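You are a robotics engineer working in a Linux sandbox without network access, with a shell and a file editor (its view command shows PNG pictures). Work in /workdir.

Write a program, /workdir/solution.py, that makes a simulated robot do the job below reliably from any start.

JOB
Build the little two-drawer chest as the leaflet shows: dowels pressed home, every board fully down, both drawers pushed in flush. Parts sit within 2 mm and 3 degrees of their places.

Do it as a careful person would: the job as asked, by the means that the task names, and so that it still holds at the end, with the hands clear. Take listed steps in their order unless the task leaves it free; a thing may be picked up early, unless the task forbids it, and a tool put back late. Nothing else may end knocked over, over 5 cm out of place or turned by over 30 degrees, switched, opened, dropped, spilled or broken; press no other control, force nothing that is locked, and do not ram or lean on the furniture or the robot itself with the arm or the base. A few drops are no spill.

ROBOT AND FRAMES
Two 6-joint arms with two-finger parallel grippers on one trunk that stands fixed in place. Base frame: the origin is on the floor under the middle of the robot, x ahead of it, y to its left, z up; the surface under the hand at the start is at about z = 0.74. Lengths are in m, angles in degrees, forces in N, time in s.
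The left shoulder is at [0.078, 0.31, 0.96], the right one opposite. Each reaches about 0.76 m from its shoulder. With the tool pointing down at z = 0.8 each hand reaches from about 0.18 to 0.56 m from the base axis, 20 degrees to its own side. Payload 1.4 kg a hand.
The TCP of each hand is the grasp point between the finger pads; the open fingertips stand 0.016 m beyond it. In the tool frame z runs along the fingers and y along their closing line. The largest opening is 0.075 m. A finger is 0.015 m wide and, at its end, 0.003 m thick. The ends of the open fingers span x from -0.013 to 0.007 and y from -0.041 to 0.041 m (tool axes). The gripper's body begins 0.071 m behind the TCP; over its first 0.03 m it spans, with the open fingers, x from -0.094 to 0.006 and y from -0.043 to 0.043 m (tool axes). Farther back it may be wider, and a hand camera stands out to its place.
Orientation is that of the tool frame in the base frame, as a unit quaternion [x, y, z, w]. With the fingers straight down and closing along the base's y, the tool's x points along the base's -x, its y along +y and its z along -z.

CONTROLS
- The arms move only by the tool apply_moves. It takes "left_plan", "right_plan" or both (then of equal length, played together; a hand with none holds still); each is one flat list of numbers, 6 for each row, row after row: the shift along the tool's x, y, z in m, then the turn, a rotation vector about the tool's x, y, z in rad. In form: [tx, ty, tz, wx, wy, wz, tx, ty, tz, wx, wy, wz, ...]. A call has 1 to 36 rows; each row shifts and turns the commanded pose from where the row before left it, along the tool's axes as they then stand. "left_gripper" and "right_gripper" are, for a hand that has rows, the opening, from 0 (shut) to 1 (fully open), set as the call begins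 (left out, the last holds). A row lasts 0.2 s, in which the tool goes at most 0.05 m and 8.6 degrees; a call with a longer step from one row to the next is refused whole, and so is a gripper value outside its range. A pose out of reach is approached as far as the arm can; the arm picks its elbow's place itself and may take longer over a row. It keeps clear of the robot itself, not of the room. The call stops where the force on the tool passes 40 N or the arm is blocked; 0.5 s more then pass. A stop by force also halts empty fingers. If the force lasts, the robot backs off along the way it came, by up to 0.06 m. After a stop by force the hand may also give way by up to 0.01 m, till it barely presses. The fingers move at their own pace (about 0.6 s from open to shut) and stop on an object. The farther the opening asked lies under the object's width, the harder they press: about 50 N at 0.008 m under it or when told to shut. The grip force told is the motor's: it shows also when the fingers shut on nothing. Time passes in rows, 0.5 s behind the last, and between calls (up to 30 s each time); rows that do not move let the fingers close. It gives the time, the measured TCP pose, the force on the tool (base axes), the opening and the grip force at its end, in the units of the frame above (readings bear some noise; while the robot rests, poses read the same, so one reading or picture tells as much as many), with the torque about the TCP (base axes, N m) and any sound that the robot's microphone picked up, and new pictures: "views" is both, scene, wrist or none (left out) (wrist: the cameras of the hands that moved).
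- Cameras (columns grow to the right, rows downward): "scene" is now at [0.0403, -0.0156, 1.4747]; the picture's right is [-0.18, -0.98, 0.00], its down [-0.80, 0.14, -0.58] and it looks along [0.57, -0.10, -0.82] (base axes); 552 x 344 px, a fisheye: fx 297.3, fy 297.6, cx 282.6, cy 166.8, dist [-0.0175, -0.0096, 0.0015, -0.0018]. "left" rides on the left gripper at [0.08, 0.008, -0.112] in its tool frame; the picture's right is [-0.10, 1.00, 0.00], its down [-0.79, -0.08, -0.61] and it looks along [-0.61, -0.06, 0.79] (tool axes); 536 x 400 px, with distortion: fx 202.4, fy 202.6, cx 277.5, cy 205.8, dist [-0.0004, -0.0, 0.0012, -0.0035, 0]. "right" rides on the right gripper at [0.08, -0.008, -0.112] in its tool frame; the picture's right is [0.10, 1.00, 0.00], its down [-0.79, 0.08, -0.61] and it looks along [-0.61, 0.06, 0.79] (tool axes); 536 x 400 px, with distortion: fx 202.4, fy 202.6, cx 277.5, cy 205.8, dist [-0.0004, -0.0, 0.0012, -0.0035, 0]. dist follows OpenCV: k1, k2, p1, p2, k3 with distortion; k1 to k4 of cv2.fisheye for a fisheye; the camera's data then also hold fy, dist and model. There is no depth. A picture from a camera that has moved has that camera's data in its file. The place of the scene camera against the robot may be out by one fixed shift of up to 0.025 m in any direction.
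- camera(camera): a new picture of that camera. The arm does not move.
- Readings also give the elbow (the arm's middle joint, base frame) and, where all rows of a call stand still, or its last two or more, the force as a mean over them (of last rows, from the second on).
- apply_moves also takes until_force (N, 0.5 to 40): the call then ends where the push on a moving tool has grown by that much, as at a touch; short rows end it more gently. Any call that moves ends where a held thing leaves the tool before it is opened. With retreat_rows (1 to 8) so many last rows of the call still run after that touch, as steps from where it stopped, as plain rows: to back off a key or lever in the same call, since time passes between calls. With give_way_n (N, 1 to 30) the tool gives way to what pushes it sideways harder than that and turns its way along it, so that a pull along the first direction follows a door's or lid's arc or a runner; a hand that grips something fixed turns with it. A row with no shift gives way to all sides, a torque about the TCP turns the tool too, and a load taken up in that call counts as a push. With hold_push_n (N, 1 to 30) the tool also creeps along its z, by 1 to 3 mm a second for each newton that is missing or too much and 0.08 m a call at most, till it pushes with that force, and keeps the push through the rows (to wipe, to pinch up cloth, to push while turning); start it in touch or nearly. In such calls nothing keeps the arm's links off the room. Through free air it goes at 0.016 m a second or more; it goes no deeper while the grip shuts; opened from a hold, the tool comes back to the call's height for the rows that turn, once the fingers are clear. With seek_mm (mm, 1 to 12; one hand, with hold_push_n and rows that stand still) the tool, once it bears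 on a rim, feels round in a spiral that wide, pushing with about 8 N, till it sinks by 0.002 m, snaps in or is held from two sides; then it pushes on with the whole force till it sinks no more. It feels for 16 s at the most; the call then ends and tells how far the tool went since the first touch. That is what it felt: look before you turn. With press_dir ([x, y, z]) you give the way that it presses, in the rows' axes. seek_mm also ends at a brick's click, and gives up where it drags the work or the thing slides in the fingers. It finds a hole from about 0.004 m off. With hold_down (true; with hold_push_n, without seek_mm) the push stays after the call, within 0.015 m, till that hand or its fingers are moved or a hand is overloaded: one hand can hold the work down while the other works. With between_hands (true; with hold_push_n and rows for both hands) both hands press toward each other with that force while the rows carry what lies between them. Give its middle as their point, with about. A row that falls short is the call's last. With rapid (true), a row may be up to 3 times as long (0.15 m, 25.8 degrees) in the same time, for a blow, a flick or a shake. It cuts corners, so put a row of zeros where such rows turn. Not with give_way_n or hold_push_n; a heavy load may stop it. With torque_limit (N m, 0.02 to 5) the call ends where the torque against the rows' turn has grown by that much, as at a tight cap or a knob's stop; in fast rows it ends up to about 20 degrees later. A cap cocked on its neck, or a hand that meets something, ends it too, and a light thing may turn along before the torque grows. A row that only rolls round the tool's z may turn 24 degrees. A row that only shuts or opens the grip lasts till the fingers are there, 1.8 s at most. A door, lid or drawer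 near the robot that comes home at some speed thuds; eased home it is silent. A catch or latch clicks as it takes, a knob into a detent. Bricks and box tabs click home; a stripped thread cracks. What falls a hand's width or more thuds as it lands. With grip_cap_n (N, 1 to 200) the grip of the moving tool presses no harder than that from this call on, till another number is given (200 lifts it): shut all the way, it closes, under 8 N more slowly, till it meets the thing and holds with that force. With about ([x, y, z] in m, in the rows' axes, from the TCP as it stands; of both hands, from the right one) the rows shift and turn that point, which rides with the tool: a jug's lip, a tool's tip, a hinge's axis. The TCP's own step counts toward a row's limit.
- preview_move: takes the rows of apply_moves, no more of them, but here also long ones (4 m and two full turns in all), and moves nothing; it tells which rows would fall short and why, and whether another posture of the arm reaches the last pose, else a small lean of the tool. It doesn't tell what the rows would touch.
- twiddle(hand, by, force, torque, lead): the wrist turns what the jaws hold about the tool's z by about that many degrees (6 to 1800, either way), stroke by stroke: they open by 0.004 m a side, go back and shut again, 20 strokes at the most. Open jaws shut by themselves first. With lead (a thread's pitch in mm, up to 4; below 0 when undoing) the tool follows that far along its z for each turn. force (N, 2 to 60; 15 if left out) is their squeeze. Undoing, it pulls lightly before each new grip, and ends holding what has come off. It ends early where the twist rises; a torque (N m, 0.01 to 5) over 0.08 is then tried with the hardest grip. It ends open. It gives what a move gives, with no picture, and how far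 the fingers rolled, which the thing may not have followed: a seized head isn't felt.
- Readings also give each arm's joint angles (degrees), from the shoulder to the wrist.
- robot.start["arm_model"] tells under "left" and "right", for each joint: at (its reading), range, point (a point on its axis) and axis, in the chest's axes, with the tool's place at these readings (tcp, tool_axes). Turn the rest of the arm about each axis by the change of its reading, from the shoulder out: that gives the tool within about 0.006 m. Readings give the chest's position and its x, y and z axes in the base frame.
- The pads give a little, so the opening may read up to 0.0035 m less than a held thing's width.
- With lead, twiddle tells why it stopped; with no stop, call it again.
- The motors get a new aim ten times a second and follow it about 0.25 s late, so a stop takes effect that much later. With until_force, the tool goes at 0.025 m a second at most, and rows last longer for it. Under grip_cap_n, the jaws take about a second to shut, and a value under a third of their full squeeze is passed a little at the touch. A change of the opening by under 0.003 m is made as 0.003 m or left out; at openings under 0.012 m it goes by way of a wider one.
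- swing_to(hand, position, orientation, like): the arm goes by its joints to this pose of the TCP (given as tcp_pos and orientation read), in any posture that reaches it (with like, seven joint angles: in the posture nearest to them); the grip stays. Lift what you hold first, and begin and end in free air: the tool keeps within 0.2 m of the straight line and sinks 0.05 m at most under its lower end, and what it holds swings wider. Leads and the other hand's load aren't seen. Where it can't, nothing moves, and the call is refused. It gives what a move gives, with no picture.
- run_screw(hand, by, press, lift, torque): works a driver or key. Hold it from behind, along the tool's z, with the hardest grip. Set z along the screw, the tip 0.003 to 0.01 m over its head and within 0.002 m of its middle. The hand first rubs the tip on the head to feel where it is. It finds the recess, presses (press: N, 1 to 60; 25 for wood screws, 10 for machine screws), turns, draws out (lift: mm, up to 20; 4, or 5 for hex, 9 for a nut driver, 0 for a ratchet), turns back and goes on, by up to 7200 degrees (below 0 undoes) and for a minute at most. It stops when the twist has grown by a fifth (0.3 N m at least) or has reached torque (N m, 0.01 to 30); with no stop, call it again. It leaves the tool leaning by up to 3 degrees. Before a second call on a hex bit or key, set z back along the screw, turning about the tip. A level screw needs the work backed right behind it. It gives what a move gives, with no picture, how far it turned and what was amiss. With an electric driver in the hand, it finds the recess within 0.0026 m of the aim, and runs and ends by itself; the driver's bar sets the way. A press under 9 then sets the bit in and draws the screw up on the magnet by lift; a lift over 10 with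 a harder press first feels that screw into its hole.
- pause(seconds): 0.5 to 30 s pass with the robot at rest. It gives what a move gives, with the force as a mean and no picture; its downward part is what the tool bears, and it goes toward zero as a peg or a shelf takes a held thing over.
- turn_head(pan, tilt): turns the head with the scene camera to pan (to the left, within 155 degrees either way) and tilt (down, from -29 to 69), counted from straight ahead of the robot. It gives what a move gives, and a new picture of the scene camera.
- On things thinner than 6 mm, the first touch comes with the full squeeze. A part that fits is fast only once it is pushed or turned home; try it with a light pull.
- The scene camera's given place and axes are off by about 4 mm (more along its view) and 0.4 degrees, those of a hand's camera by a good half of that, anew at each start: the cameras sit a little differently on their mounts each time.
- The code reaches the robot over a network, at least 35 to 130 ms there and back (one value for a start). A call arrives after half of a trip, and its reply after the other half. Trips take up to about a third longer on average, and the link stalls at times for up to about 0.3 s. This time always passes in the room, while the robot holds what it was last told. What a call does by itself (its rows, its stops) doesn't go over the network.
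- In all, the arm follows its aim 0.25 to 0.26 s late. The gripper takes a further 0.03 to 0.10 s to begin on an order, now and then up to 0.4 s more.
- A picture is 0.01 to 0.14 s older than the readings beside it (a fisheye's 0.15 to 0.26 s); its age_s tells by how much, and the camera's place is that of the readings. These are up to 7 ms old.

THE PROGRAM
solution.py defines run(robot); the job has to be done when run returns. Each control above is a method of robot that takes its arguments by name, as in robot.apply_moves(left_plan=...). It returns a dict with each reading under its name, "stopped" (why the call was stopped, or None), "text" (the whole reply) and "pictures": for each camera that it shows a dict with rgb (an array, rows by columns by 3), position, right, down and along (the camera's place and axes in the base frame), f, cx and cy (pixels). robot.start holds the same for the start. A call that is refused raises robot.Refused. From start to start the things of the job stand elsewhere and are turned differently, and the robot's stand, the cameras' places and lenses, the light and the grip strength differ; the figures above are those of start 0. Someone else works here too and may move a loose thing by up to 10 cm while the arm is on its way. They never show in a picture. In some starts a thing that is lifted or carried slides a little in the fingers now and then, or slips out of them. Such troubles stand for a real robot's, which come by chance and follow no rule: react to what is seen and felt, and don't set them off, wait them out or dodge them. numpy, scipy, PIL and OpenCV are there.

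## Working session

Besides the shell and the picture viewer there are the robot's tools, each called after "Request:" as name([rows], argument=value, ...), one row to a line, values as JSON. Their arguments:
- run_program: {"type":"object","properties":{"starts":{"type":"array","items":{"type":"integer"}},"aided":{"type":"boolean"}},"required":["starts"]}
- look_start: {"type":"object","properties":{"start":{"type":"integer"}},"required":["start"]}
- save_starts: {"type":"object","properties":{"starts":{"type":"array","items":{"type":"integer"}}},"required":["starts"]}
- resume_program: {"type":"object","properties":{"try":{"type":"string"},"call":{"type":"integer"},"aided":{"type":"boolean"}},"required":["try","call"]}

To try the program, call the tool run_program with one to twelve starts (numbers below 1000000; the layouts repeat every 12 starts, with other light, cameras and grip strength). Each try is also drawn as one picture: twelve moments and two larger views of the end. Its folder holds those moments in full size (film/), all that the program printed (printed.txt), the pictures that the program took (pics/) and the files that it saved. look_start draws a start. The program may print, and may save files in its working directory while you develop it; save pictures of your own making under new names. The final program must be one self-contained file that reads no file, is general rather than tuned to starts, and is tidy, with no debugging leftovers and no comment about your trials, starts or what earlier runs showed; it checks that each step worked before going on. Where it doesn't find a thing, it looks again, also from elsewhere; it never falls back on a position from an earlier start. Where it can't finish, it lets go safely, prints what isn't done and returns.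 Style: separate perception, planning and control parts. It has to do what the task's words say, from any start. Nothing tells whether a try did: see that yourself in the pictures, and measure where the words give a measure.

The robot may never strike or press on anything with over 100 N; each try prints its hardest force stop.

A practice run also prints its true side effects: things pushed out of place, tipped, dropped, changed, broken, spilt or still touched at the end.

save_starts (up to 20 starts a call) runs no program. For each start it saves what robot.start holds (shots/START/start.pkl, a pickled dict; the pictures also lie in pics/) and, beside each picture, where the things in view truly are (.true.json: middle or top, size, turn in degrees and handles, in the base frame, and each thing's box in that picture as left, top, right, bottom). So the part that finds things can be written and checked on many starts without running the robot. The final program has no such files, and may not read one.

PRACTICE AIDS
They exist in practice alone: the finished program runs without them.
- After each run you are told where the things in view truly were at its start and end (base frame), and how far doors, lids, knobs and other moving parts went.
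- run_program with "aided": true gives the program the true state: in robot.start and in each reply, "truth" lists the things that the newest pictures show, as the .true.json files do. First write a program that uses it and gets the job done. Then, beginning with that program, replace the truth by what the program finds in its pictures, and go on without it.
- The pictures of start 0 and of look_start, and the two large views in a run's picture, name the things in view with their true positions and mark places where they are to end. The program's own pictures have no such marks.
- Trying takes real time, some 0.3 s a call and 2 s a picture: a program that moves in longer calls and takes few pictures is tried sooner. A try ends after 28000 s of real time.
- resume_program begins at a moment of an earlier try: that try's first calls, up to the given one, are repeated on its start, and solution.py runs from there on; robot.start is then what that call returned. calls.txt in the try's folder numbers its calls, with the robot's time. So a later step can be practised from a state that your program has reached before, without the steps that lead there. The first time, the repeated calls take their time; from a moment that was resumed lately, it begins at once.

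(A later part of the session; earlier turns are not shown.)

```bash
cd /workdir; cat src/i_control.py src/m_carcass.py
```

```text
# ======================================================================================
# Control: moving the soft arms, gripping, pressing and looking
# ======================================================================================

def rows_along(hand, joints):
    tools = [forward(q, hand) for q in joints]
    return np.array([step_between(a, b) for a, b in zip(tools, tools[1:])])


def paced(paths, steps):
    """Joint angles, row by row, along the hands' paths: with given row lengths, starting and ending gently."""
    moves = np.array([rows_along(hand, path) for hand, path in paths.items()])
    sizes = np.maximum(np.linalg.norm(moves[..., :3], axis=2), np.linalg.norm(moves[..., 3:], axis=2) / 3.2).max(axis=0)
    run = np.r_[0, np.cumsum(sizes / steps + 1e-9)]
    for count in itertools.count(1):
        speeds = np.minimum(1, np.minimum(np.arange(1, count + 1) / 2, np.arange(count, 0, -1) / 3))
        if speeds.sum() >= run[-1]:
            break
    marks = np.r_[0, np.cumsum(speeds), speeds.sum()] * run[-1] / speeds.sum()
    return {hand: np.array([np.interp(marks, run, column) for column in path.T]).T for hand, path in paths.items()}


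def parked(hand):
    """Joint angles that keep a hand out of the way and out of the scene camera's view."""
    side = 1 if hand == 'left' else -1
    return backward(pose([0.28, side * 0.53, 0.97], tool_axes(side * 20 * DEG, 15 * DEG)), hand)


class Rig:
    """Works the robot, and keeps the world and the calibration in step with it."""

    def __init__(self, robot, world):
        self.robot, self.world = robot, world
        self.arms = {hand: Arm(hand, robot.start) for hand in HANDS}
        lenses = {hand: Picture(robot.start['pictures'][hand], hand) for hand in HANDS}
        self.cal = Calibration({hand: inverse(forward(arm.q, hand)) @ lenses[hand].given for hand, arm in self.arms.items()})
        self.plan = Planner(world, self.cal, self.arms, lenses)
        self.tool = self.plan.tool
        self.onlooker, self.snaps = None, 0

    def call(self, name, **arguments):
        try:
            reply = getattr(self.robot, name)(**arguments)
        except self.robot.Refused as refusal:
            raise Trouble(f'{name} was refused: {refusal}')
        for hand, arm in self.arms.items():
            if hand + '_tcp_pos' in reply:
                moved = arm.read(reply)
                if moved > 0.15 * DEG:
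                    self.cal.travelled(hand, moved)
        if reply.get('stopped'):
            self.forget_command(*HANDS)
        self.snaps += 'snap' in str(reply.get('heard'))
        self.carry()
        return reply

    def carry(self):
        for part in self.world.parts():
            if part.hand:
                part.pose = self.tool(part.hand) @ part.grip

    def send(self, joints, opening=None, **options):
        """One call of rows through the joint angles of one or both hands; raises Trouble if they do not all run."""
        for hand, path in joints.items():
            options[hand + '_plan'] = rows_along(hand, path).ravel().tolist()
            if opening is not None:
                options[hand + '_gripper'] = float(np.clip(opening / FULL_OPENING, 0, 1))
            self.arms[hand].command = path[-1]
        try:
            reply = self.call('apply_moves', **options)
            fault = reply['stopped'] or next((key for key in reply if 'hand out of reach' in key), None)
            if fault:
                raise Trouble(fault)
        except Trouble:
            self.forget_command(*HANDS)
            raise
        return reply

    def hold_still(self, *hands, rows=1, **options):
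        return self.send({hand: [self.arms[hand].command] * (rows + 1) for hand in hands}, **options)

    def forget_command(self, *hands):
        for arm in map(self.arms.get, hands):
            arm.command, arm.command_known, arm.sag = arm.q, False, np.zeros(6)

    def follow(self, paths, steps, opening=None):
        joints = paced({hand: np.vstack([self.arms[hand].command, path]) for hand, path in paths.items()}, steps)
        for first in range(0, min(map(len, joints.values())) - 1, 36):
            self.send({hand: path[first:first + 37] for hand, path in joints.items()}, opening)

    def regain_command(self, hand):
        """Puts the command where the arm is, after a call that has left it unknown."""
        arm = self.arms[hand]
        if not arm.command_known:
            tool, arm.command = forward(arm.q, hand), arm.q
            with contextlib.suppress(Trouble):
                self.call('swing_to', hand=hand, position=tool[:3, 3].tolist(),
                          orientation=Rotation.from_matrix(tool[:3, :3]).as_quat().tolist())
            arm.command_known = True

    def move(self, hand, goal, opening=None, wary=False):
        """Takes a hand to some joint angles by a free way, and tells if it got there; if wary, it stops before a tight spot."""
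        arm, load = self.arms[hand], self.world.load(hand)
        if not np.all(np.isfinite(goal)):
            raise Trouble(f'the {hand} hand does not reach')
        self.onlooker = None if hand == self.onlooker else self.onlooker
        self.regain_command(hand)
        opening = None if load else opening
        path, clear = self.plan.route(hand, goal, max(arm.width, opening or 0))
        stop = np.flatnonzero(clear[:np.flatnonzero(clear < 0.011).max(initial=0)] > 0.015).max(initial=0)
        short = wary and stop > 6
        if short:
            path, clear = path[:stop + 1], clear[:stop + 1]
        steps = np.clip(1.2 * np.minimum(clear[1:], clear[:-1]), 0.008, 0.03 if load else 0.04)
        fade = np.clip(np.linspace(4, -4, len(path)), 0, 1)[:, None]
        last = np.clip((path[-1] - path[max(-4, -len(path))]) / STICKING, -1, 1)
        path = path + fade * (arm.command - arm.q) + fade[::-1] * 0.8 * STICKING * last
        arm.sag = np.zeros(6)
        self.follow({hand: path[1:]}, steps, opening)
        if np.abs(arm.command - arm.q).max() > 2.2 * DEG:
            self.forget_command(hand)
        return not short

    def travel(self, hand, tool, opening=None):
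        """Takes a hand to a pose, with a look before any tight spot."""
        if not self.move(hand, self.cal.joints(hand, tool), opening, wary=True):
            before = self.plan.space(hand).clearance(tool, self.arms[hand].width)
            self.look(hand)
            if self.plan.space(hand).clearance(tool, self.arms[hand].width) < min(before - 0.002, 0):
                raise Trouble(f'something is in the way of the {hand} hand')
            self.move(hand, self.cal.joints(hand, tool), opening)

    def go(self, hand, tool, opening=None):
        """Takes a hand to a pose, with the other one out of its way."""
        if self.plan.near(hand, tool):
            self.park(other(hand))
        self.travel(hand, tool, opening)

    def park(self, *hands):
        for hand in hands:
            if np.abs(self.arms[hand].q - parked(hand)).max() > 5 * DEG:
                self.move(hand, parked(hand))

    def course(self, hand, goal, force=(0, 0, 0), point=TIP_MIDDLE):
        """Commands that move a hand straight to a pose, leading each joint by its friction and by a force to be added."""
        self.regain_command(hand)
        arm = self.arms[hand]
        start, shares = self.tool(hand) @ pose(point), np.linspace(0, 1, 9)
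        tools = np.array([blend(start, goal @ pose(point), share) for share in shares]) @ pose(-point)
        path = self.cal.joints(hand, tools, arm.sense)
        way = path[-1] - path[0]
        path += self.cal.joints(hand, goal, np.where(np.abs(way) > 0.15 * DEG, np.sign(way), arm.sense)) - path[-1]
        if joint_room(path).min() < min(joint_room(arm.q), 0) - 6 * DEG:
            raise Trouble(f'the {hand} hand does not reach')
        moving = np.abs(way) > np.array([0.03, 0.03, 0.04, 0.06, 0.08, 0.25]) * DEG
        lead = arm.command - arm.q
        taut = (lead - arm.sag) * np.sign(way) > 0.5 * STICKING
        lead = np.where(moving & ~taut, arm.sag + STICKING * np.sign(way), lead)
        extra = jacobian(path[-1], hand, point)[:3].T @ self.cal.board()[:3, :3] @ force / STIFFNESS
        path = path[1:] + lead + shares[1:, None] * extra
        path[-1] = np.where(moving, path[-1], arm.command + extra)
        return path

    def glide(self, hand, goal, step=0.008, **options):
        self.follow({hand: self.course(hand, goal, **options)}, step)

    def is_at(self, hand, goal, point, within, way, turn):
        """Whether a point of a hand is where the goal puts it; along a given way it may be further off."""
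        error = apply(self.tool(hand), point) - apply(goal, point)
        askew = np.linalg.norm(step_between(self.tool(hand), goal)[3:])
        return np.linalg.norm(error - 0.6 * (error @ way) * way) < within and askew < turn

    def settle(self, hand, goal, point=TIP_MIDDLE, within=0.0008, tries=4, way=UP, turn=DEG):
        """Corrects a hand until it is at its goal, or has had so many tries."""
        for _ in range(tries):
            if self.is_at(hand, goal, point, within, way, turn):
                break
            self.glide(hand, goal, point=point)

    def relax(self, *hands):
        """Takes back the commands to where the arms are, so that they no longer push."""
        for hand in hands:
            self.regain_command(hand)
        self.follow({hand: [self.arms[hand].q] for hand in hands}, 0.015)
        for hand in hands:
            self.arms[hand].sag = np.zeros(6)

    def rise(self, hand, height, step=0.01):
        """Lifts a hand straight up, or as nearly so as the arm can."""
        self.glide(hand, self.cal.tool(hand, self.plan.lifted(hand, self.arms[hand].q, height)), step)

    def press(self, hand, force):
        """Presses straight down for some seconds."""
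        rows = {hand + '_plan': [0.0] * 6 * 20}
        try:
            self.call('apply_moves', hold_push_n=force, press_dir=(-self.tool(hand)[2, :3]).tolist(), **rows)
        finally:
            self.forget_command(hand)
            self.world.chest.stir(1)

    def set_fingers(self, hand, opening):
        self.hold_still(hand, opening=opening)
        return self.arms[hand].width

    def release(self, hand, opening):
        load = self.world.load(hand)
        if load:
            load.hand = load.errand = None
        self.set_fingers(hand, opening)
        self.world.chest.stir(0.5)

    def look(self, *hands):
        """Takes pictures, also with an onlooker's camera, and refines all by them; tells the pictures and the parts seen."""
        hands += (self.onlooker,) * (self.onlooker not in (None, *hands))
        reply = self.hold_still(*hands, views='wrist')
        pictures = [Picture(reply['pictures'][hand], hand) for hand in hands]
        for picture in pictures:
            arm = self.arms[picture.hand]
            picture.pose, picture.cov, _ = self.cal.expect(arm.hand, arm.q, arm.sense)
        blockers = [self.world.room] + [self.plan.hand(hand) for hand in HANDS]
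        tools = {hand: self.tool(hand) for hand in HANDS}
        parts = self.world.parts()
        seen = observe(pictures, parts, blockers)
        for picture in pictures:
            picture.blockers, picture.solids = blockers, Solids(parts + blockers[1:])
            tools[picture.hand] = picture.pose @ self.cal.fingers[picture.hand]
            if picture.sound:
                self.cal.learn(picture.hand, self.arms[picture.hand].q, self.arms[picture.hand].sense, picture)
        for part in seen:
            if part.hand:
                part.grip = inverse(tools[part.hand]) @ part.pose
        self.carry()
        return pictures, seen


# ======================================================================================
# The job: partition, sides, back and top
# ======================================================================================

# Places on the chest are given in its frame.
BACK_PLACES = [pose((0.057, 0, PLINTH_TOP * MM), rot_z(turn * DEG)) for turn in (-90, 90)]
TOP_PLACE = pose((0, 0, (PLINTH_TOP + 75) * MM))
BACK_FEET = np.array([[-0.1245, 0, 0], [0.1245, 0, 0]])
SEATED = spread(0.5, 0.5, 2, 0.6, 1, 0.25)
FAR_SIDE = {'left': -1, 'right': 1}
# Where each board can be pressed down, in its own frame.
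UPRIGHT_SPOTS = [(x, 0, 0.075) for x in (-0.02, 0.008)]
BACK_SPOTS = [(x, 0, 0.073) for x in (-0.07, 0.07)]
TOP_SPOTS = [(-0.006, y, 0.015) for y in (-0.11, 0, 0.11)]


def slanted(place, hand, slide=-8.5, far=(5, 4), near=(7, 17)):
    """A pose of the back at the top of the grooves; unless told otherwise, the one from which a hand feeds it in.

    In millimetres: how far it has slid toward the end that is far from the hand, and how far
    the foot of each end is behind its groove and above the sides.
    """
    side = FAR_SIDE[hand]
    (x, z), (twist, tip) = np.add(far, near) / 2, side * np.subtract(far, near) / 249
    return pose(place[:3, 3] + np.array([x, side * slide, 75 + z]) * MM, rot_z(-twist) @ rot_x(tip) @ place[:3, :3])


class Carcass:
    """Puts up the boards of the chest."""

    def __init__(self, bench):
        self.bench, self.survey, self.rig, self.world, self.plan = bench, bench.survey, bench.rig, bench.world, bench.plan
        self.chest, self.onward = self.world.chest, None

    def stand(self, upright):
        """Stands the partition or a side on its two dowels."""
        place = pose(np.array([0, UPRIGHTS[upright.name][2], PLINTH_TOP]) * MM)
        if not upright.hand and not upright.base:
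            stages = [self.world.top.pose @ pose((-0.01, y, 0.015), rot_z(turn * DEG))
                      for y in (-0.06, -0.03, 0, 0.03, 0.06) for turn in range(-135, 136, 15)]
            self.bench.fetch(upright, UPRIGHT_GRIPS, [self.chest.pose @ raised(place, 0.012)], stages=stages)
        if upright.hand:
            self.mount(upright, place, 0.019)
        self.approve(upright, place, UPRIGHT_SPOTS)

    def fit_back(self):
        """Slides the back down the grooves of the sides."""
        back = self.world.back
        if not back.hand and not back.base:
            self.take_back(back)
        if back.hand and self.onward and back.hand != self.onward.hand:
            self.bench.pass_on(back, self.onward)
        if back.hand:
            self.thread(back, max(BACK_PLACES, key=lambda place: self.plan.ease(
                back.hand, self.back_way(place, back.hand) @ inverse(back.grip), 0.01).sum()))
        self.approve(back, max(BACK_PLACES, key=lambda place: place[:3, 0] @ back.pose[:3, 0]), BACK_SPOTS, 0.07)

    def back_way(self, place, hand):
        return self.chest.pose @ np.array([raised(slanted(place, hand), -0.012), place])

    def take_back(self, back):
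        """Takes up the back with the hand that is to fit it, or with the other one, which is to pass it on."""
        direct = best_of([self.plan.choose(hand, BACK_GRIPS, [back.pose, *self.back_way(place, hand)], [back])
                          for place in BACK_PLACES for hand in HANDS])
        first, last = self.plan.relay('left', back, BACK_GRIPS, self.back_way(BACK_PLACES[0], 'right'))
        if last and first.score / 3 + last.score - 0.5 > direct.score:
            self.onward = last
            self.bench.take(back, first)
        elif direct:
            self.onward = None
            self.bench.take(back, direct)
        else:
            raise Trouble('no hand can bring the back to its place')

    def lower(self, part, place, height, step):
        """Aims a held part at a height over its place, and tells how much higher it has stayed."""
        self.rig.glide(part.hand, self.chest.pose @ raised(place, height) @ inverse(part.grip), step)
        return part.pose[2, 3] - place[2, 3] - height

    def thread(self, back, place):
        """Feeds the held back into the grooves and lowers it; if that fails, lifts it out again."""
        hand = back.hand
        self.bench.bring(back, self.chest.pose @ raised(slanted(place, hand), 0.012))
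        self.survey.watch(back, [self.chest.pose @ place])
        try:
            self.feed_in(back, place)
            for height in (0.045, 0.025, 0.008):
                if self.lower(back, place, height, 0.004) > 0.006:
                    break
            self.rig.press(hand, 8)
        except Trouble:
            self.rig.relax(hand)
            self.bench.lift(back)
            raise
        self.leave(back, place, 0.075)

    def feed_in(self, back, place):
        """Sweeps the back's far end along its side until it slips into the groove, then the near end over the other one."""
        hand, side = back.hand, FAR_SIDE[back.hand]
        near, far = sorted(BACK_FEET, key=lambda foot: side * apply(place, foot)[1])

        def sweep(offsets, foot, force=(0, 0, 0), step=0.003):
            self.rig.glide(hand, self.chest.pose @ slanted(place, hand, *offsets) @ inverse(back.grip), step,
                           force=self.chest.pose[:3, :3] @ force, point=apply(back.grip, foot))
            return side * apply(inverse(self.chest.pose), back.pose[:3, 3])[1]

        self.bench.hover(back, self.chest, slanted(place, hand), far, within=0.001)
        sweep((-8.5, (5, -9), (7, 4)), far)
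        sweep((-3, (5, -9), (7, 4)), far, (0, side * 0.7, 0))
        if not any(sweep((slide, (-2, -9), (7, 4)), far, (-1, 0, 0), 0.001) > -0.0022 for slide in (-2, -2, -2)):
            raise Trouble('the back has not found the first groove')
        self.rig.relax(hand)
        sweep((0.5, (0, -10), (5, 4)), near)
        sweep((1, (0, -14), (5, -1.5)), near, (0, side * 0.7, 0))
        for behind in (-3, -3, 3):
            sweep((0.5, (0, -15), (behind, -2)), near, (0.4 * behind, 0, 0), 0.001)
            sweep((0, (0, -16), (0, -5)), near)
            if apply(back.pose, near)[2] < place[2, 3] + 0.0715:
                break
        self.rig.relax(hand)
        self.lower(back, place, 0.06, 0.003)
        self.chest.stir(1)
        self.bench.check_hold(back)
        if apply(back.pose, BACK_FEET)[:, 2].max() > place[2, 3] + 0.07:
            raise Trouble('the back has not found its grooves')

    def cap(self):
        """Puts the top on the six pins."""
        top = self.world.top
        if not top.hand and not top.base:
            self.bench.fetch(top, TOP_GRIPS, [self.chest.pose @ raised(TOP_PLACE, height) for height in (0.012, 0)])
        if top.hand:
            self.mount(top, TOP_PLACE, 0.0097)
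        self.approve(top, TOP_PLACE, TOP_SPOTS)

    def mount(self, part, place, pegs):
        """Lowers a held board onto pegs that stand out so far, and presses it down."""
        hand = part.hand
        self.bench.bring(part, self.chest.pose @ raised(place, pegs + 0.02))
        self.survey.watch(part, [self.chest.pose @ place])
        for _ in range(3):
            self.bench.hover(part, self.chest, raised(place, pegs + 0.0025))
            self.lower(part, place, pegs - 0.005, 0.002)
            self.rub(part, place, pegs - 0.0042)
            if self.lower(part, place, pegs - 0.0085, 0.002) < 0.004:
                self.rig.press(hand, 12)
                return self.leave(part, place, pegs)
            self.rig.relax(hand)
            self.rig.rise(hand, 0.008)
            self.chest.stir(0.7)
            self.bench.check_hold(part)
        raise Trouble(f'the {part.name} has not found its pegs')

    def rub(self, part, place, sunk):
        """Moves a board that rests on its pegs round a small circle until it has sunk to a height; this rights pegs that lean."""
        for turn in np.arange(0, 481, 60) * DEG:
            height = (part.pose - self.chest.pose @ place)[2, 3]
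            if height < sunk:
                break
            self.lower(part, shifted(place, 0.0025 * rot_z(turn)[:, 0]), height - 0.0002, 0.002)

    def leave(self, part, place, guided):
        """Lets go of a board that is guided over so long a way to its place, and looks at it."""
        hand = part.hand
        self.rig.relax(hand)
        self.rig.release(hand, self.rig.arms[hand].width + 0.012)
        part.base, part.pose = self.chest, self.chest.pose @ raised(place, np.clip(part.pose[2, 3] - place[2, 3], 0, guided))
        part.doubt(SEATED)
        self.rig.rise(hand, 0.04)
        self.rig.look(hand)

    def misfit(self, part, place):
        """Measures how far a mounted board is from being fully down; infinite if it is beside its place."""
        if not any(self.survey.inspect(part) for _ in range(3)):
            part.base, part.lost = None, True
            raise Trouble(f'the {part.name} does not show on the chest')
        corners = part.shell(1.0)
        off = apply(inverse(self.chest.pose) @ part.pose, corners) - apply(place, corners)
        return off[:, 2].max() if np.abs(off[:, :2]).max() < 0.004 else np.inf

    def approve(self, part, place, spots, guided=0.007):
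        """Counts a mounted board as part of the chest once it is fully down, and presses on it where it is high.

        If that does not help, it is to be taken up again.
        """
        for attempt in range(6):
            misfit = self.misfit(part, place)
            if misfit < 0.0016:
                return self.chest.join(part, place)
            if attempt in (1, 2, 3) and misfit < guided:
                self.bench.push_down(max(apply(part.pose, spots), key=lambda spot: spot[2]), 25)
                part.pose = self.chest.pose @ place
                part.doubt(SEATED)
        part.base = None
        raise Trouble(f'the {part.name} is not fully down')
```

View /workdir/runs/041_start160/film.png

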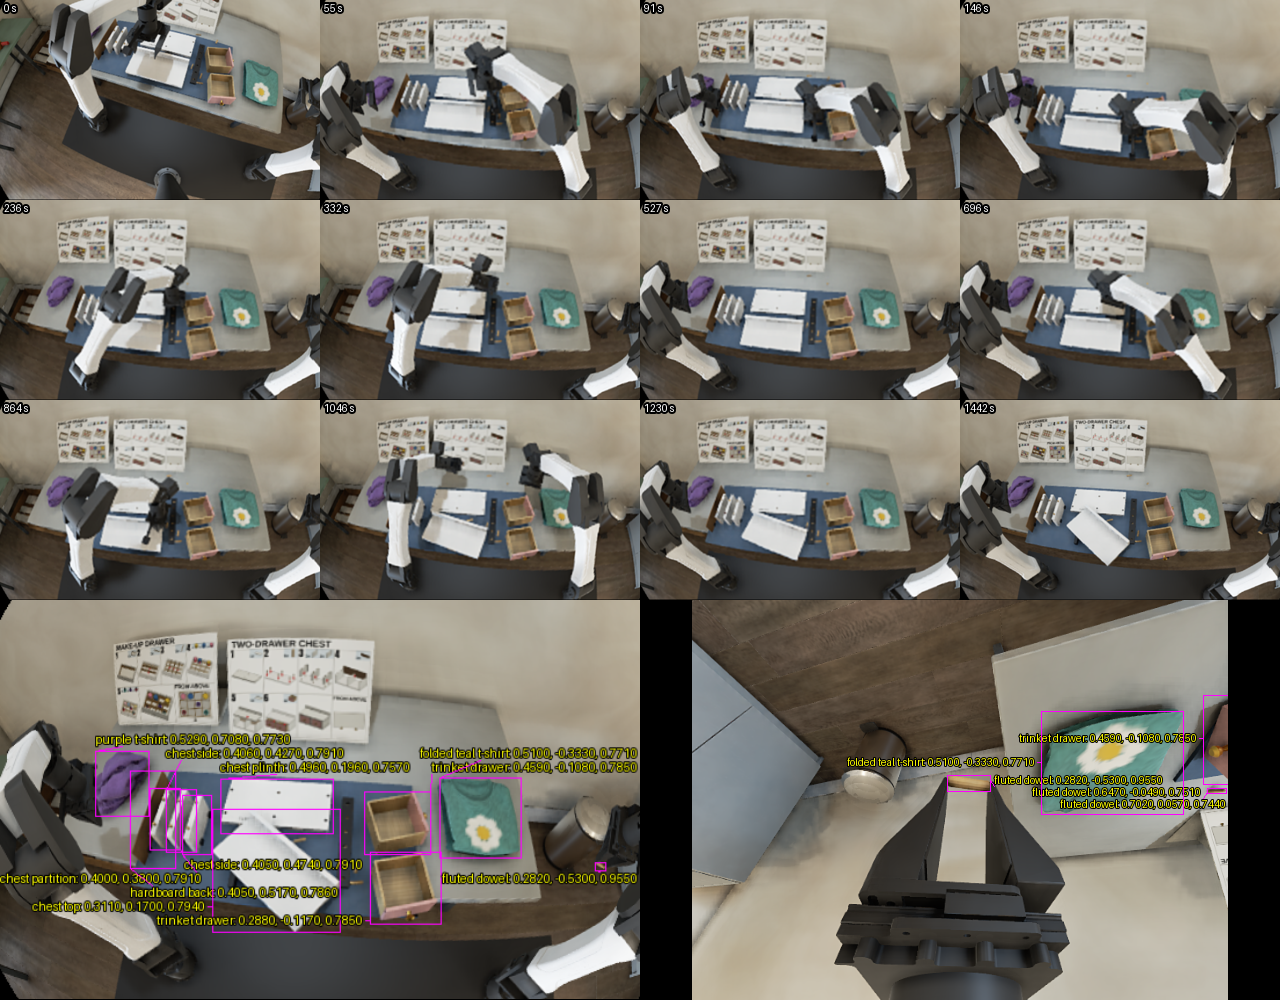

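View /workdir/runs/041_start151/film.png

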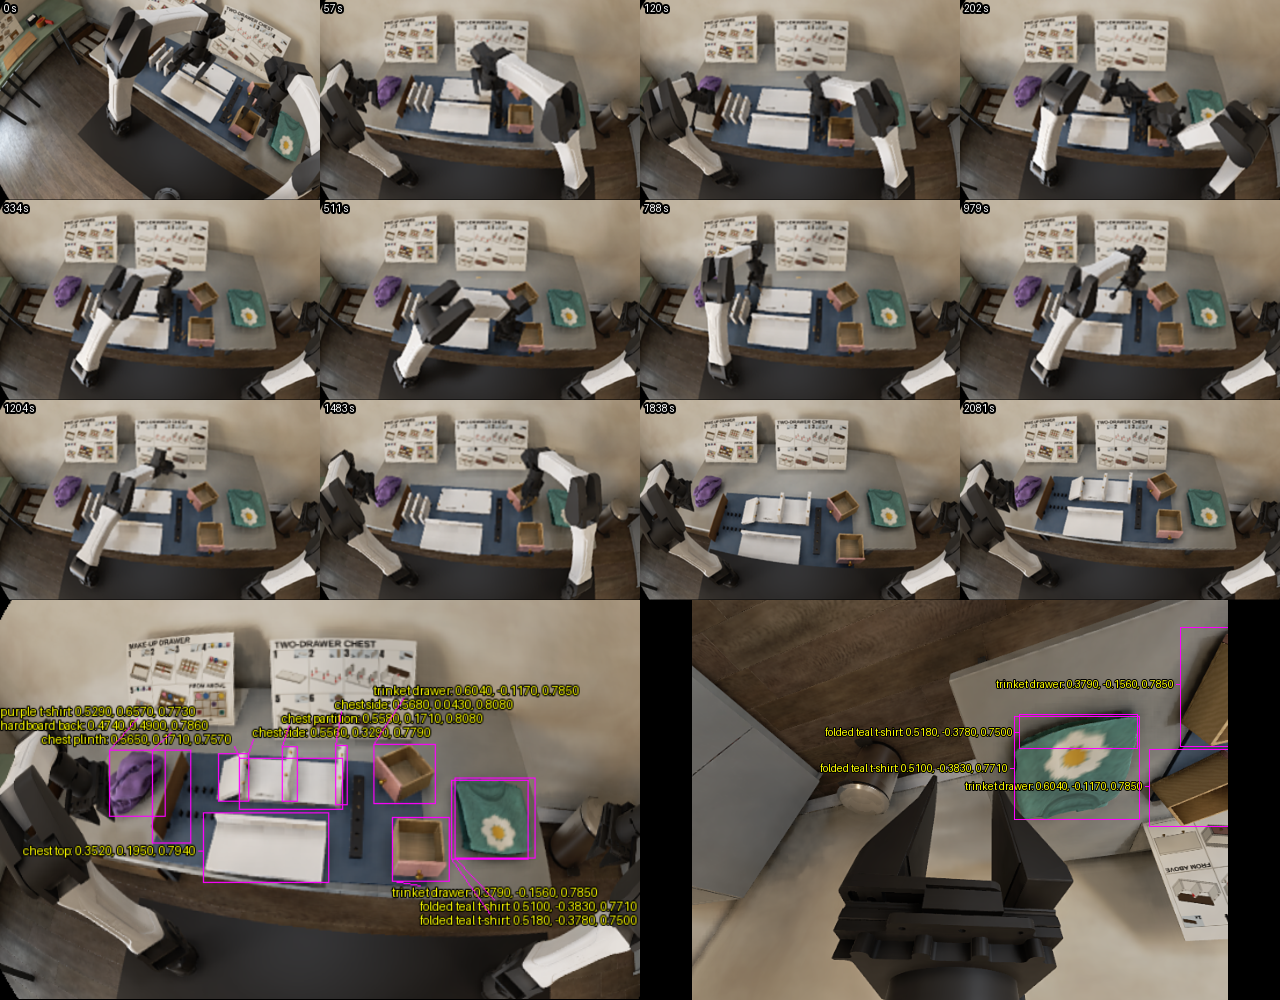

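```bash
cd /workdir; cat src/f_search.py src/a_geometry.py
```

```text
def log_colours(picture):
    """Log colours of a picture, with its white taken as zero."""
    rgb = cv2.GaussianBlur(picture.rgb, (0, 0), 0.7)
    light = rgb.mean(axis=2)
    bright = (light > np.percentile(light, 85)) & (rgb.max(axis=2) < 250)
    white = np.median(rgb[bright], axis=0) if bright.sum() > 200 else np.full(3, 240.0)
    return np.log((rgb + 6) / (white + 6)).astype(np.float32)


def find_board(picture, level):
    """The board's rough pose in the base frame, from its blue in a scene picture; or None."""
    r, g, b = cv2.split(log_colours(picture))
    blue = ((b - r > 0.22) & (b - g > 0.04) & (g - r > 0.04) & (b > -2.2)).astype(np.float32)
    white = ((r > -0.3) & (b > -0.3)).astype(np.float32)
    x, y = np.meshgrid(np.arange(-0.2, 0.21, 0.012), np.arange(-0.378, 0.39, 0.012))
    x, y = x.ravel(), y.ravel()
    inside = (np.abs(x) < 0.18) & (np.abs(y) < 0.35)
    slab = (np.abs(y) < 0.12) & ((np.abs(x - 0.085) < 0.055) | (np.abs(x + 0.1) < 0.055))
    points = np.c_[x, y, np.where(slab, np.where(x > 0, 0.017, 0.04), 0.0)]
    wants_blue = np.where(inside, np.where(slab, -1.0, 1.0), -1.5)

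    def score(places):
        turns = np.array([rot_z(a) for a in places[:, 2]])
        world = np.einsum('nij,pj->npi', turns, points) + np.c_[places[:, :2], np.full(len(places), level)][:, None]
        pixels = picture.project(world)[0]
        return picture.sample(pixels, blue) @ wants_blue + 0.5 * picture.sample(pixels, white) @ slab

    places = np.array(list(itertools.product(np.arange(0.3, 0.72, 0.03), np.arange(-0.3, 0.41, 0.03), [-0.15, 0, 0.15])))
    best = places[score(places).argmax()]
    for size in (0.012, 0.006, 0.003):
        steps = np.arange(-2, 3) * size
        places = best + np.array(list(itertools.product(steps, steps, 4 * steps)))
        scores = score(places)
        best = places[scores.argmax()]
    return pose([best[0], best[1], level], rot_z(best[2])) if scores.max() > 0.12 * inside.sum() else None


def ramp(values, low, high):
    return np.clip((values - low) / (high - low), 0, 1)


@functools.lru_cache(4)
def likeness(picture):
    """How much each pixel looks like wood (first layer) and like a drawer's pink front (second)."""
    r, g, b = cv2.split(log_colours(picture))
    lit = ramp(r, -2.7, -2.2)
    wood = ramp(r - b, 0.15, 0.36) * ramp(g - b, 0.07, 0.2) * lit
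    pink = ramp(r - g, 0.09, 0.18) * ramp((r - g) - 1.6 * (g - b), -0.03, 0.06) * ramp(g - b, -0.36, -0.24) * lit
    return np.dstack([wood, pink])


def sight(picture, points):
    """How well a picture shows each point: 0 if hidden or outside, 1 if near and in the open."""
    if picture.free is None:
        grid = np.stack(np.meshgrid(*(np.arange(0, n, 3) for n in picture.size)), axis=-1)
        depth = picture.solids.cast(picture.pose[:3, 3], picture.rays(grid))[0]
        picture.free = cv2.erode(np.minimum(depth, 9).astype(np.float32), np.ones((2, 2)))
    pixels, depth = picture.project(points)
    cells = np.clip(np.nan_to_num(pixels / 3 + 1), 0, np.array(picture.free.shape[::-1]) - 1).astype(int)
    seen = picture.inside(pixels, 6) & (depth > 0.04) & (picture.free[cells[..., 1], cells[..., 0]] > depth - 0.002)
    return pixels, seen * np.minimum(1, picture.focal[0] * 0.0009 / np.maximum(depth, 0.01)) ** 2


def plan_view(picture, points):
    """The likeness to wood at a grid of points, and how well the picture shows them."""
    pixels, seen = sight(picture, points)
    return picture.sample(pixels, likeness(picture))[..., 0], seen


def stencil(boxes, angle, cell, radius):
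    """A mask of rectangles (x0, x1, y0, y1 in millimetres), turned about the middle of the mask."""
    steps = np.arange(-radius, radius + 1) * cell / MM
    x, y = np.meshgrid(steps, steps, indexing='ij')
    u, v = x * np.cos(angle) + y * np.sin(angle), y * np.cos(angle) - x * np.sin(angle)
    soft = cell / MM / 2
    return np.max([ramp(np.minimum(np.minimum(u - x0, x1 - u), np.minimum(v - y0, y1 - v)), -soft, soft)
                   for x0, x1, y0, y1 in boxes], axis=0).astype(np.float32)


def cover(values, known, mask, usual):
    """Mean of the known values under a mask, at each place; the usual value stands for the rest."""
    share = cv2.filter2D((known * (values - usual)).astype(np.float32), -1, mask / mask.sum())
    return usual + share


def peaks(scores, least, apart, count):
    """Places (turn, row, column) of the best scores, each some cells apart from the better ones."""
    best, found = scores.max(axis=0), []
    while len(found) < count and best.max() > least:
        i, j = np.unravel_index(best.argmax(), best.shape)
        found.append((scores[:, i, j].argmax(), i, j))
        best[max(i - apart, 0):i + apart + 1, max(j - apart, 0):j + apart + 1] = -np.inf
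    return found


def field(cell, area):
    """A grid of points over an area (x0, x1, y0, y1) of the board's plane."""
    x, y = np.meshgrid(np.arange(*area[:2], cell), np.arange(*area[2:], cell), indexing='ij')
    return np.stack([x, y, 0 * x], axis=-1)


def resting_places(parts, area, cell):
    """A grid of points where the middle of a lying dowel could be, and which of them are open to one."""
    points = field(cell, area)
    height, closed = np.full(points.shape[:-1], -1.0), np.zeros(points.shape[:-1], bool)
    for part in parts:
        local = apply(inverse(part.pose), points + [0, 0, part.pose[2, 3]])[..., :2]
        for lo, hi, _ in part.boxes + [box for box in part.bulk if box[2] == OTHER]:
            over = np.all((local >= lo[:2]) & (local <= hi[:2]), axis=-1)
            height = np.where(over, np.maximum(height, part.pose[2, 3] + hi[2]), height)
            closed |= over & (part.name == 'drawer')
    points[..., 2] = np.maximum(height, TABLE * MM) + 0.0045
    return points, (height > -0.5) & (height < 0.045) & ~closed


def drawer_evidence(picture, area):
    """Rays of a picture that reach the board's level in the area, and what their pixels look like."""
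    pixels = np.stack(np.meshgrid(*(np.arange(0, n, 2) for n in picture.size)), axis=-1).reshape(-1, 2)
    points = picture.on_level(pixels, 0.002)
    near = np.all((points[:, :2] > np.array(area[0::2]) - [0, 0.1]) & (points[:, :2] < np.array(area[1::2]) + 0.1), axis=1)
    pixels = pixels[near & (sight(picture, points)[1] > 0)]
    return picture.pose[:3, 3], picture.rays(pixels), likeness(picture)[pixels[:, 1], pixels[:, 0]]


def drawer_match(evidence, places):
    """How well a drawer at each place (x, y, turn) explains the wood and pink pixels."""
    eye, rays, like = evidence
    c, s = np.cos(places[:, 2:]), np.sin(places[:, 2:])
    dx, dy = eye[0] - places[:, :1], eye[1] - places[:, 1:2]
    start = [c * dx + s * dy + 0.06, c * dy - s * dx, eye[2]]
    slope = [1 / (v + 1e-9) for v in (c * rays[:, 0] + s * rays[:, 1], c * rays[:, 1] - s * rays[:, 0], rays[:, 2])]

    def meet(*box):
        ends = [[(box[2 * i + j] * MM - start[i]) * slope[i] for j in (0, 1)] for i in range(3)]
        enter = [np.minimum(*pair) for pair in ends]
        first = np.maximum(np.maximum(enter[0], enter[1]), enter[2])
        last = np.minimum(np.minimum(np.maximum(*ends[0]), np.maximum(*ends[1])), np.maximum(*ends[2]))
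        return np.where(first < last, first, np.inf), first > enter[2]

    front, (body, through_wall) = meet(0, 8, -55, 55, 0, 73)[0], meet(8, 119, -50, 50, 0, 63)
    pink = np.isfinite(front) & ~(through_wall & (body < front))
    wood = np.isfinite(body) & ~pink
    return pink @ (2 * like[:, 1] + 0.2 * like[:, 0] - 0.6) + wood @ (like[:, 0] + 0.2 * like[:, 1] - 0.45)


def spot_drawer(picture, area):
    """The pose at which a drawer best explains what the known things do not; or None."""
    eye, rays, like = drawer_evidence(picture, area)
    spots = (eye + rays * (0.04 - eye[2]) / rays[:, 2:])[:, :2]
    middles = field(0.014, area).reshape(-1, 3)[:, :2]
    filled = np.array([like[np.abs(spots - middle).max(axis=1) < 0.04].sum() for middle in middles])
    middles = middles[np.argsort(-filled)[:80]]
    near = np.abs(spots[:, None] - middles).max(axis=2).min(axis=1) < 0.11
    places = np.array([[x, y, a] for x, y in middles for a in np.arange(0, 360, 15) * DEG])
    for size in (0.006, 0.004, 0.002, 0):
        scores = np.concatenate([drawer_match((eye, rays[near], like[near]), batch)
                                 for batch in np.array_split(places, len(places) // 60 + 1)])
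        best = places[np.argsort(-scores)[:8]]
        places = np.repeat(best, 25, axis=0) + np.random.default_rng(0).normal(size=(200, 3)) * [size, size, 14 * size]
        places = np.vstack([best, places])
    return pose([*best[0, :2], 0], rot_z(best[0, 2])) @ pose([-0.06, 0, 0]) if scores.max() > 60 else None


def spot_dowels(picture, parts, area):
    """Poses at which a dowel may stand in the holder or lie on one of the parts or on the table."""
    found = []
    for x, y in HOLDER_HOLES:
        wood, seen = plan_view(picture, np.array([[[x, y, z] for z in (19, 22, 25, 28, 30)]]) * MM)
        if seen.min() > 0.1 and wood.mean() > 0.5:
            found.append(pose((x * MM, y * MM, 0.018)))
    cell, angles = 0.0015, np.arange(0, 180, 12) * DEG
    points, open_ = resting_places(parts, area, cell)
    wood, seen = plan_view(picture, points)
    known = (seen > 0.05) & open_
    ring = [(-13, 13, 8, 11), (-13, 13, -11, -8), (19, 23, -5, 5), (-23, -19, -5, 5)]
    scores = np.array([cover(wood, known, stencil([(-13, 13, -2.5, 2.5)], angle, cell, 16), 0.2)
                       - 0.7 * cover(wood, known, stencil(ring, angle, cell, 16), 0.1) for angle in angles])
    return found + [pose(points[i, j], rot_z(angles[k]) @ rot_y(np.pi / 2)) for k, i, j in peaks(scores, 0.36, 4, 16)]


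def stands_out(picture, dowel):
    """Whether a picture shows wood within the outline of a dowel, and something else all round it."""
    pixels, depth = picture.project(apply(dowel.pose, dowel.rounds[0][0]))
    shape = np.zeros(picture.rgb.shape[:2], np.uint8)
    cv2.fillConvexPoly(shape, cv2.convexHull(np.round(16 * pixels).astype(np.int32)), 1, shift=4)
    away = cv2.distanceTransform(1 - shape, cv2.DIST_L2, 3) * depth.mean() / picture.focal[0]
    wood, shares = likeness(picture)[..., 0], []
    for area, inner in ((shape > 0, True), ((away > 0.002) & (away < 0.0045), False)):
        rows, columns = np.nonzero(area)
        if len(rows) < 12:
            return False
        hit, box, _ = picture.solids.cast(picture.pose[:3, 3], picture.rays(np.c_[columns, rows]))
        telling = hit > depth.mean() - 0.004 if inner else ~np.isin(picture.solids.colour[box], (WOOD, PINK))
        if telling.mean() < 0.4:
            return False
        shares.append(wood[rows, columns][telling].mean())
    return shares[0] > 0.5 and shares[1] < 0.22


def confirm(picture, part, others):
    """Fits a newly spotted part to one picture, and tells if its outline is there."""
    place, cov = picture.pose, picture.cov
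    picture.cov = spread(0.1, 0.1, 0.1, 0.03, 0.03, 0.03)
    seen = refine([picture], [part], [part], others + picture.blockers)
    picture.pose, picture.cov = place, cov
    return bool(seen) and picture.counts[part][1] >= 8


def track_down(picture, part, others, places, doubt, share=0.5):
    """The pose near one of some places at which a picture shows most of a part's outline, well over a share of it; or None."""
    best = 5, None
    for place in places:
        twin = part.at(place)
        twin.doubt(doubt)
        if confirm(picture, twin, others):
            looked, found = picture.counts[twin]
            best = max(best, (found - share * looked, twin.pose), key=lambda option: option[0])
    return best[1]


def spot_fingers(picture, width, at):
    """How far the open fingers stand from their expected pose in the camera's frame; or None."""
    view = copy.copy(picture)
    view.pose, view.cov = np.eye(4), spread(0.01, 0.01, 0.01, 0.001, 0.001, 0.001)
    tips = make_fingertips(width, at)
    tips.cov = spread(2.5, 2, 2.5, 0.2, 0.2, 0.2)
    body = Part('body', HAND_BOXES[:1], at=at, edges=False)
    return step_between(at, tips.pose) if refine([view], [tips], [tips], [body]) else None
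"""Builds the two-drawer chest of the leaflet with a two-armed robot.

The work is described in the frame of the blue work board (x away from the robot, y to the
left, z up from the board's face).  The parts of the program are: geometry and kit, arm model,
perception, planning, control, and the steps of the job.
"""
import contextlib
import copy
import functools
import itertools

import cv2
import numpy as np
from scipy.spatial.transform import Rotation

MM = 0.001
DEG = np.pi / 180
HANDS = ('left', 'right')
UP = np.array([0, 0, 1.0])


class Trouble(Exception):
    """A step could not be done the way it was tried."""


# A step also fails if a computation in it finds nothing to work on.
MISHAPS = (Trouble, ValueError, LookupError, cv2.error)


# ======================================================================================
# Geometry
# ======================================================================================

def rot_x(a):
    c, s = np.cos(a), np.sin(a)
    return np.array([[1, 0, 0], [0, c, -s], [0, s, c]])


def rot_y(a):
    c, s = np.cos(a), np.sin(a)
    return np.array([[c, 0, s], [0, 1, 0], [-s, 0, c]])


def rot_z(a):
    c, s = np.cos(a), np.sin(a)
    return np.array([[c, -s, 0], [s, c, 0], [0, 0, 1]])


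def rot_about(vector):
    return cv2.Rodrigues(np.asarray(vector, float))[0]


def rotvec(R):
    return Rotation.from_matrix(R).as_rotvec()


def pose(p=(0, 0, 0), R=None):
    T = np.eye(4)
    T[:3, 3] = p
    if R is not None:
        T[:3, :3] = R
    return T


def inverse(T):
    return np.linalg.inv(T)


def apply(T, points):
    """One or many points, moved by one or many poses."""
    points = np.asarray(points)
    shift = T[..., :3, 3] if T.ndim == 2 or points.ndim == 1 else T[..., None, :3, 3]
    return points @ np.swapaxes(T[..., :3, :3], -1, -2) + shift


def step_pose(step):
    """Pose of a small step: a shift and a rotation vector."""
    return pose(step[:3], rot_about(step[3:]))


def step_between(A, B):
    """The step, in the axes of A, that leads from pose A to pose B."""
    return np.r_[A[:3, :3].T @ (B[:3, 3] - A[:3, 3]), rotvec(A[:3, :3].T @ B[:3, :3])]


def shifted(T, shift):
    T = T.copy()
    T[..., :3, 3] += shift
    return T


def raised(T, height):
    return shifted(T, (0, 0, height))


def blend(A, B, share):
    return A @ step_pose(share * step_between(A, B))


def unit(v):
    v = np.asarray(v, float)
    return v / np.linalg.norm(v, axis=-1, keepdims=True)


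def heading(T):
    return np.arctan2(T[1, 0], T[0, 0])


def surface(lo, hi, spacing):
    """Points on the faces of a box."""
    counts = np.maximum(np.ceil((hi - lo) / spacing).astype(int), 1)
    cells = np.stack(np.meshgrid(*(np.arange(n + 1) for n in counts)), axis=-1).reshape(-1, 3)
    return lo + (hi - lo) * cells[np.any((cells == 0) | (cells == counts), axis=1)] / counts


def spread(x, y, z, rx, ry, rz):
    """Covariance of a pose from standard deviations in millimetres and degrees."""
    return np.diag(np.square([x * MM, y * MM, z * MM, rx * DEG, ry * DEG, rz * DEG]))
```

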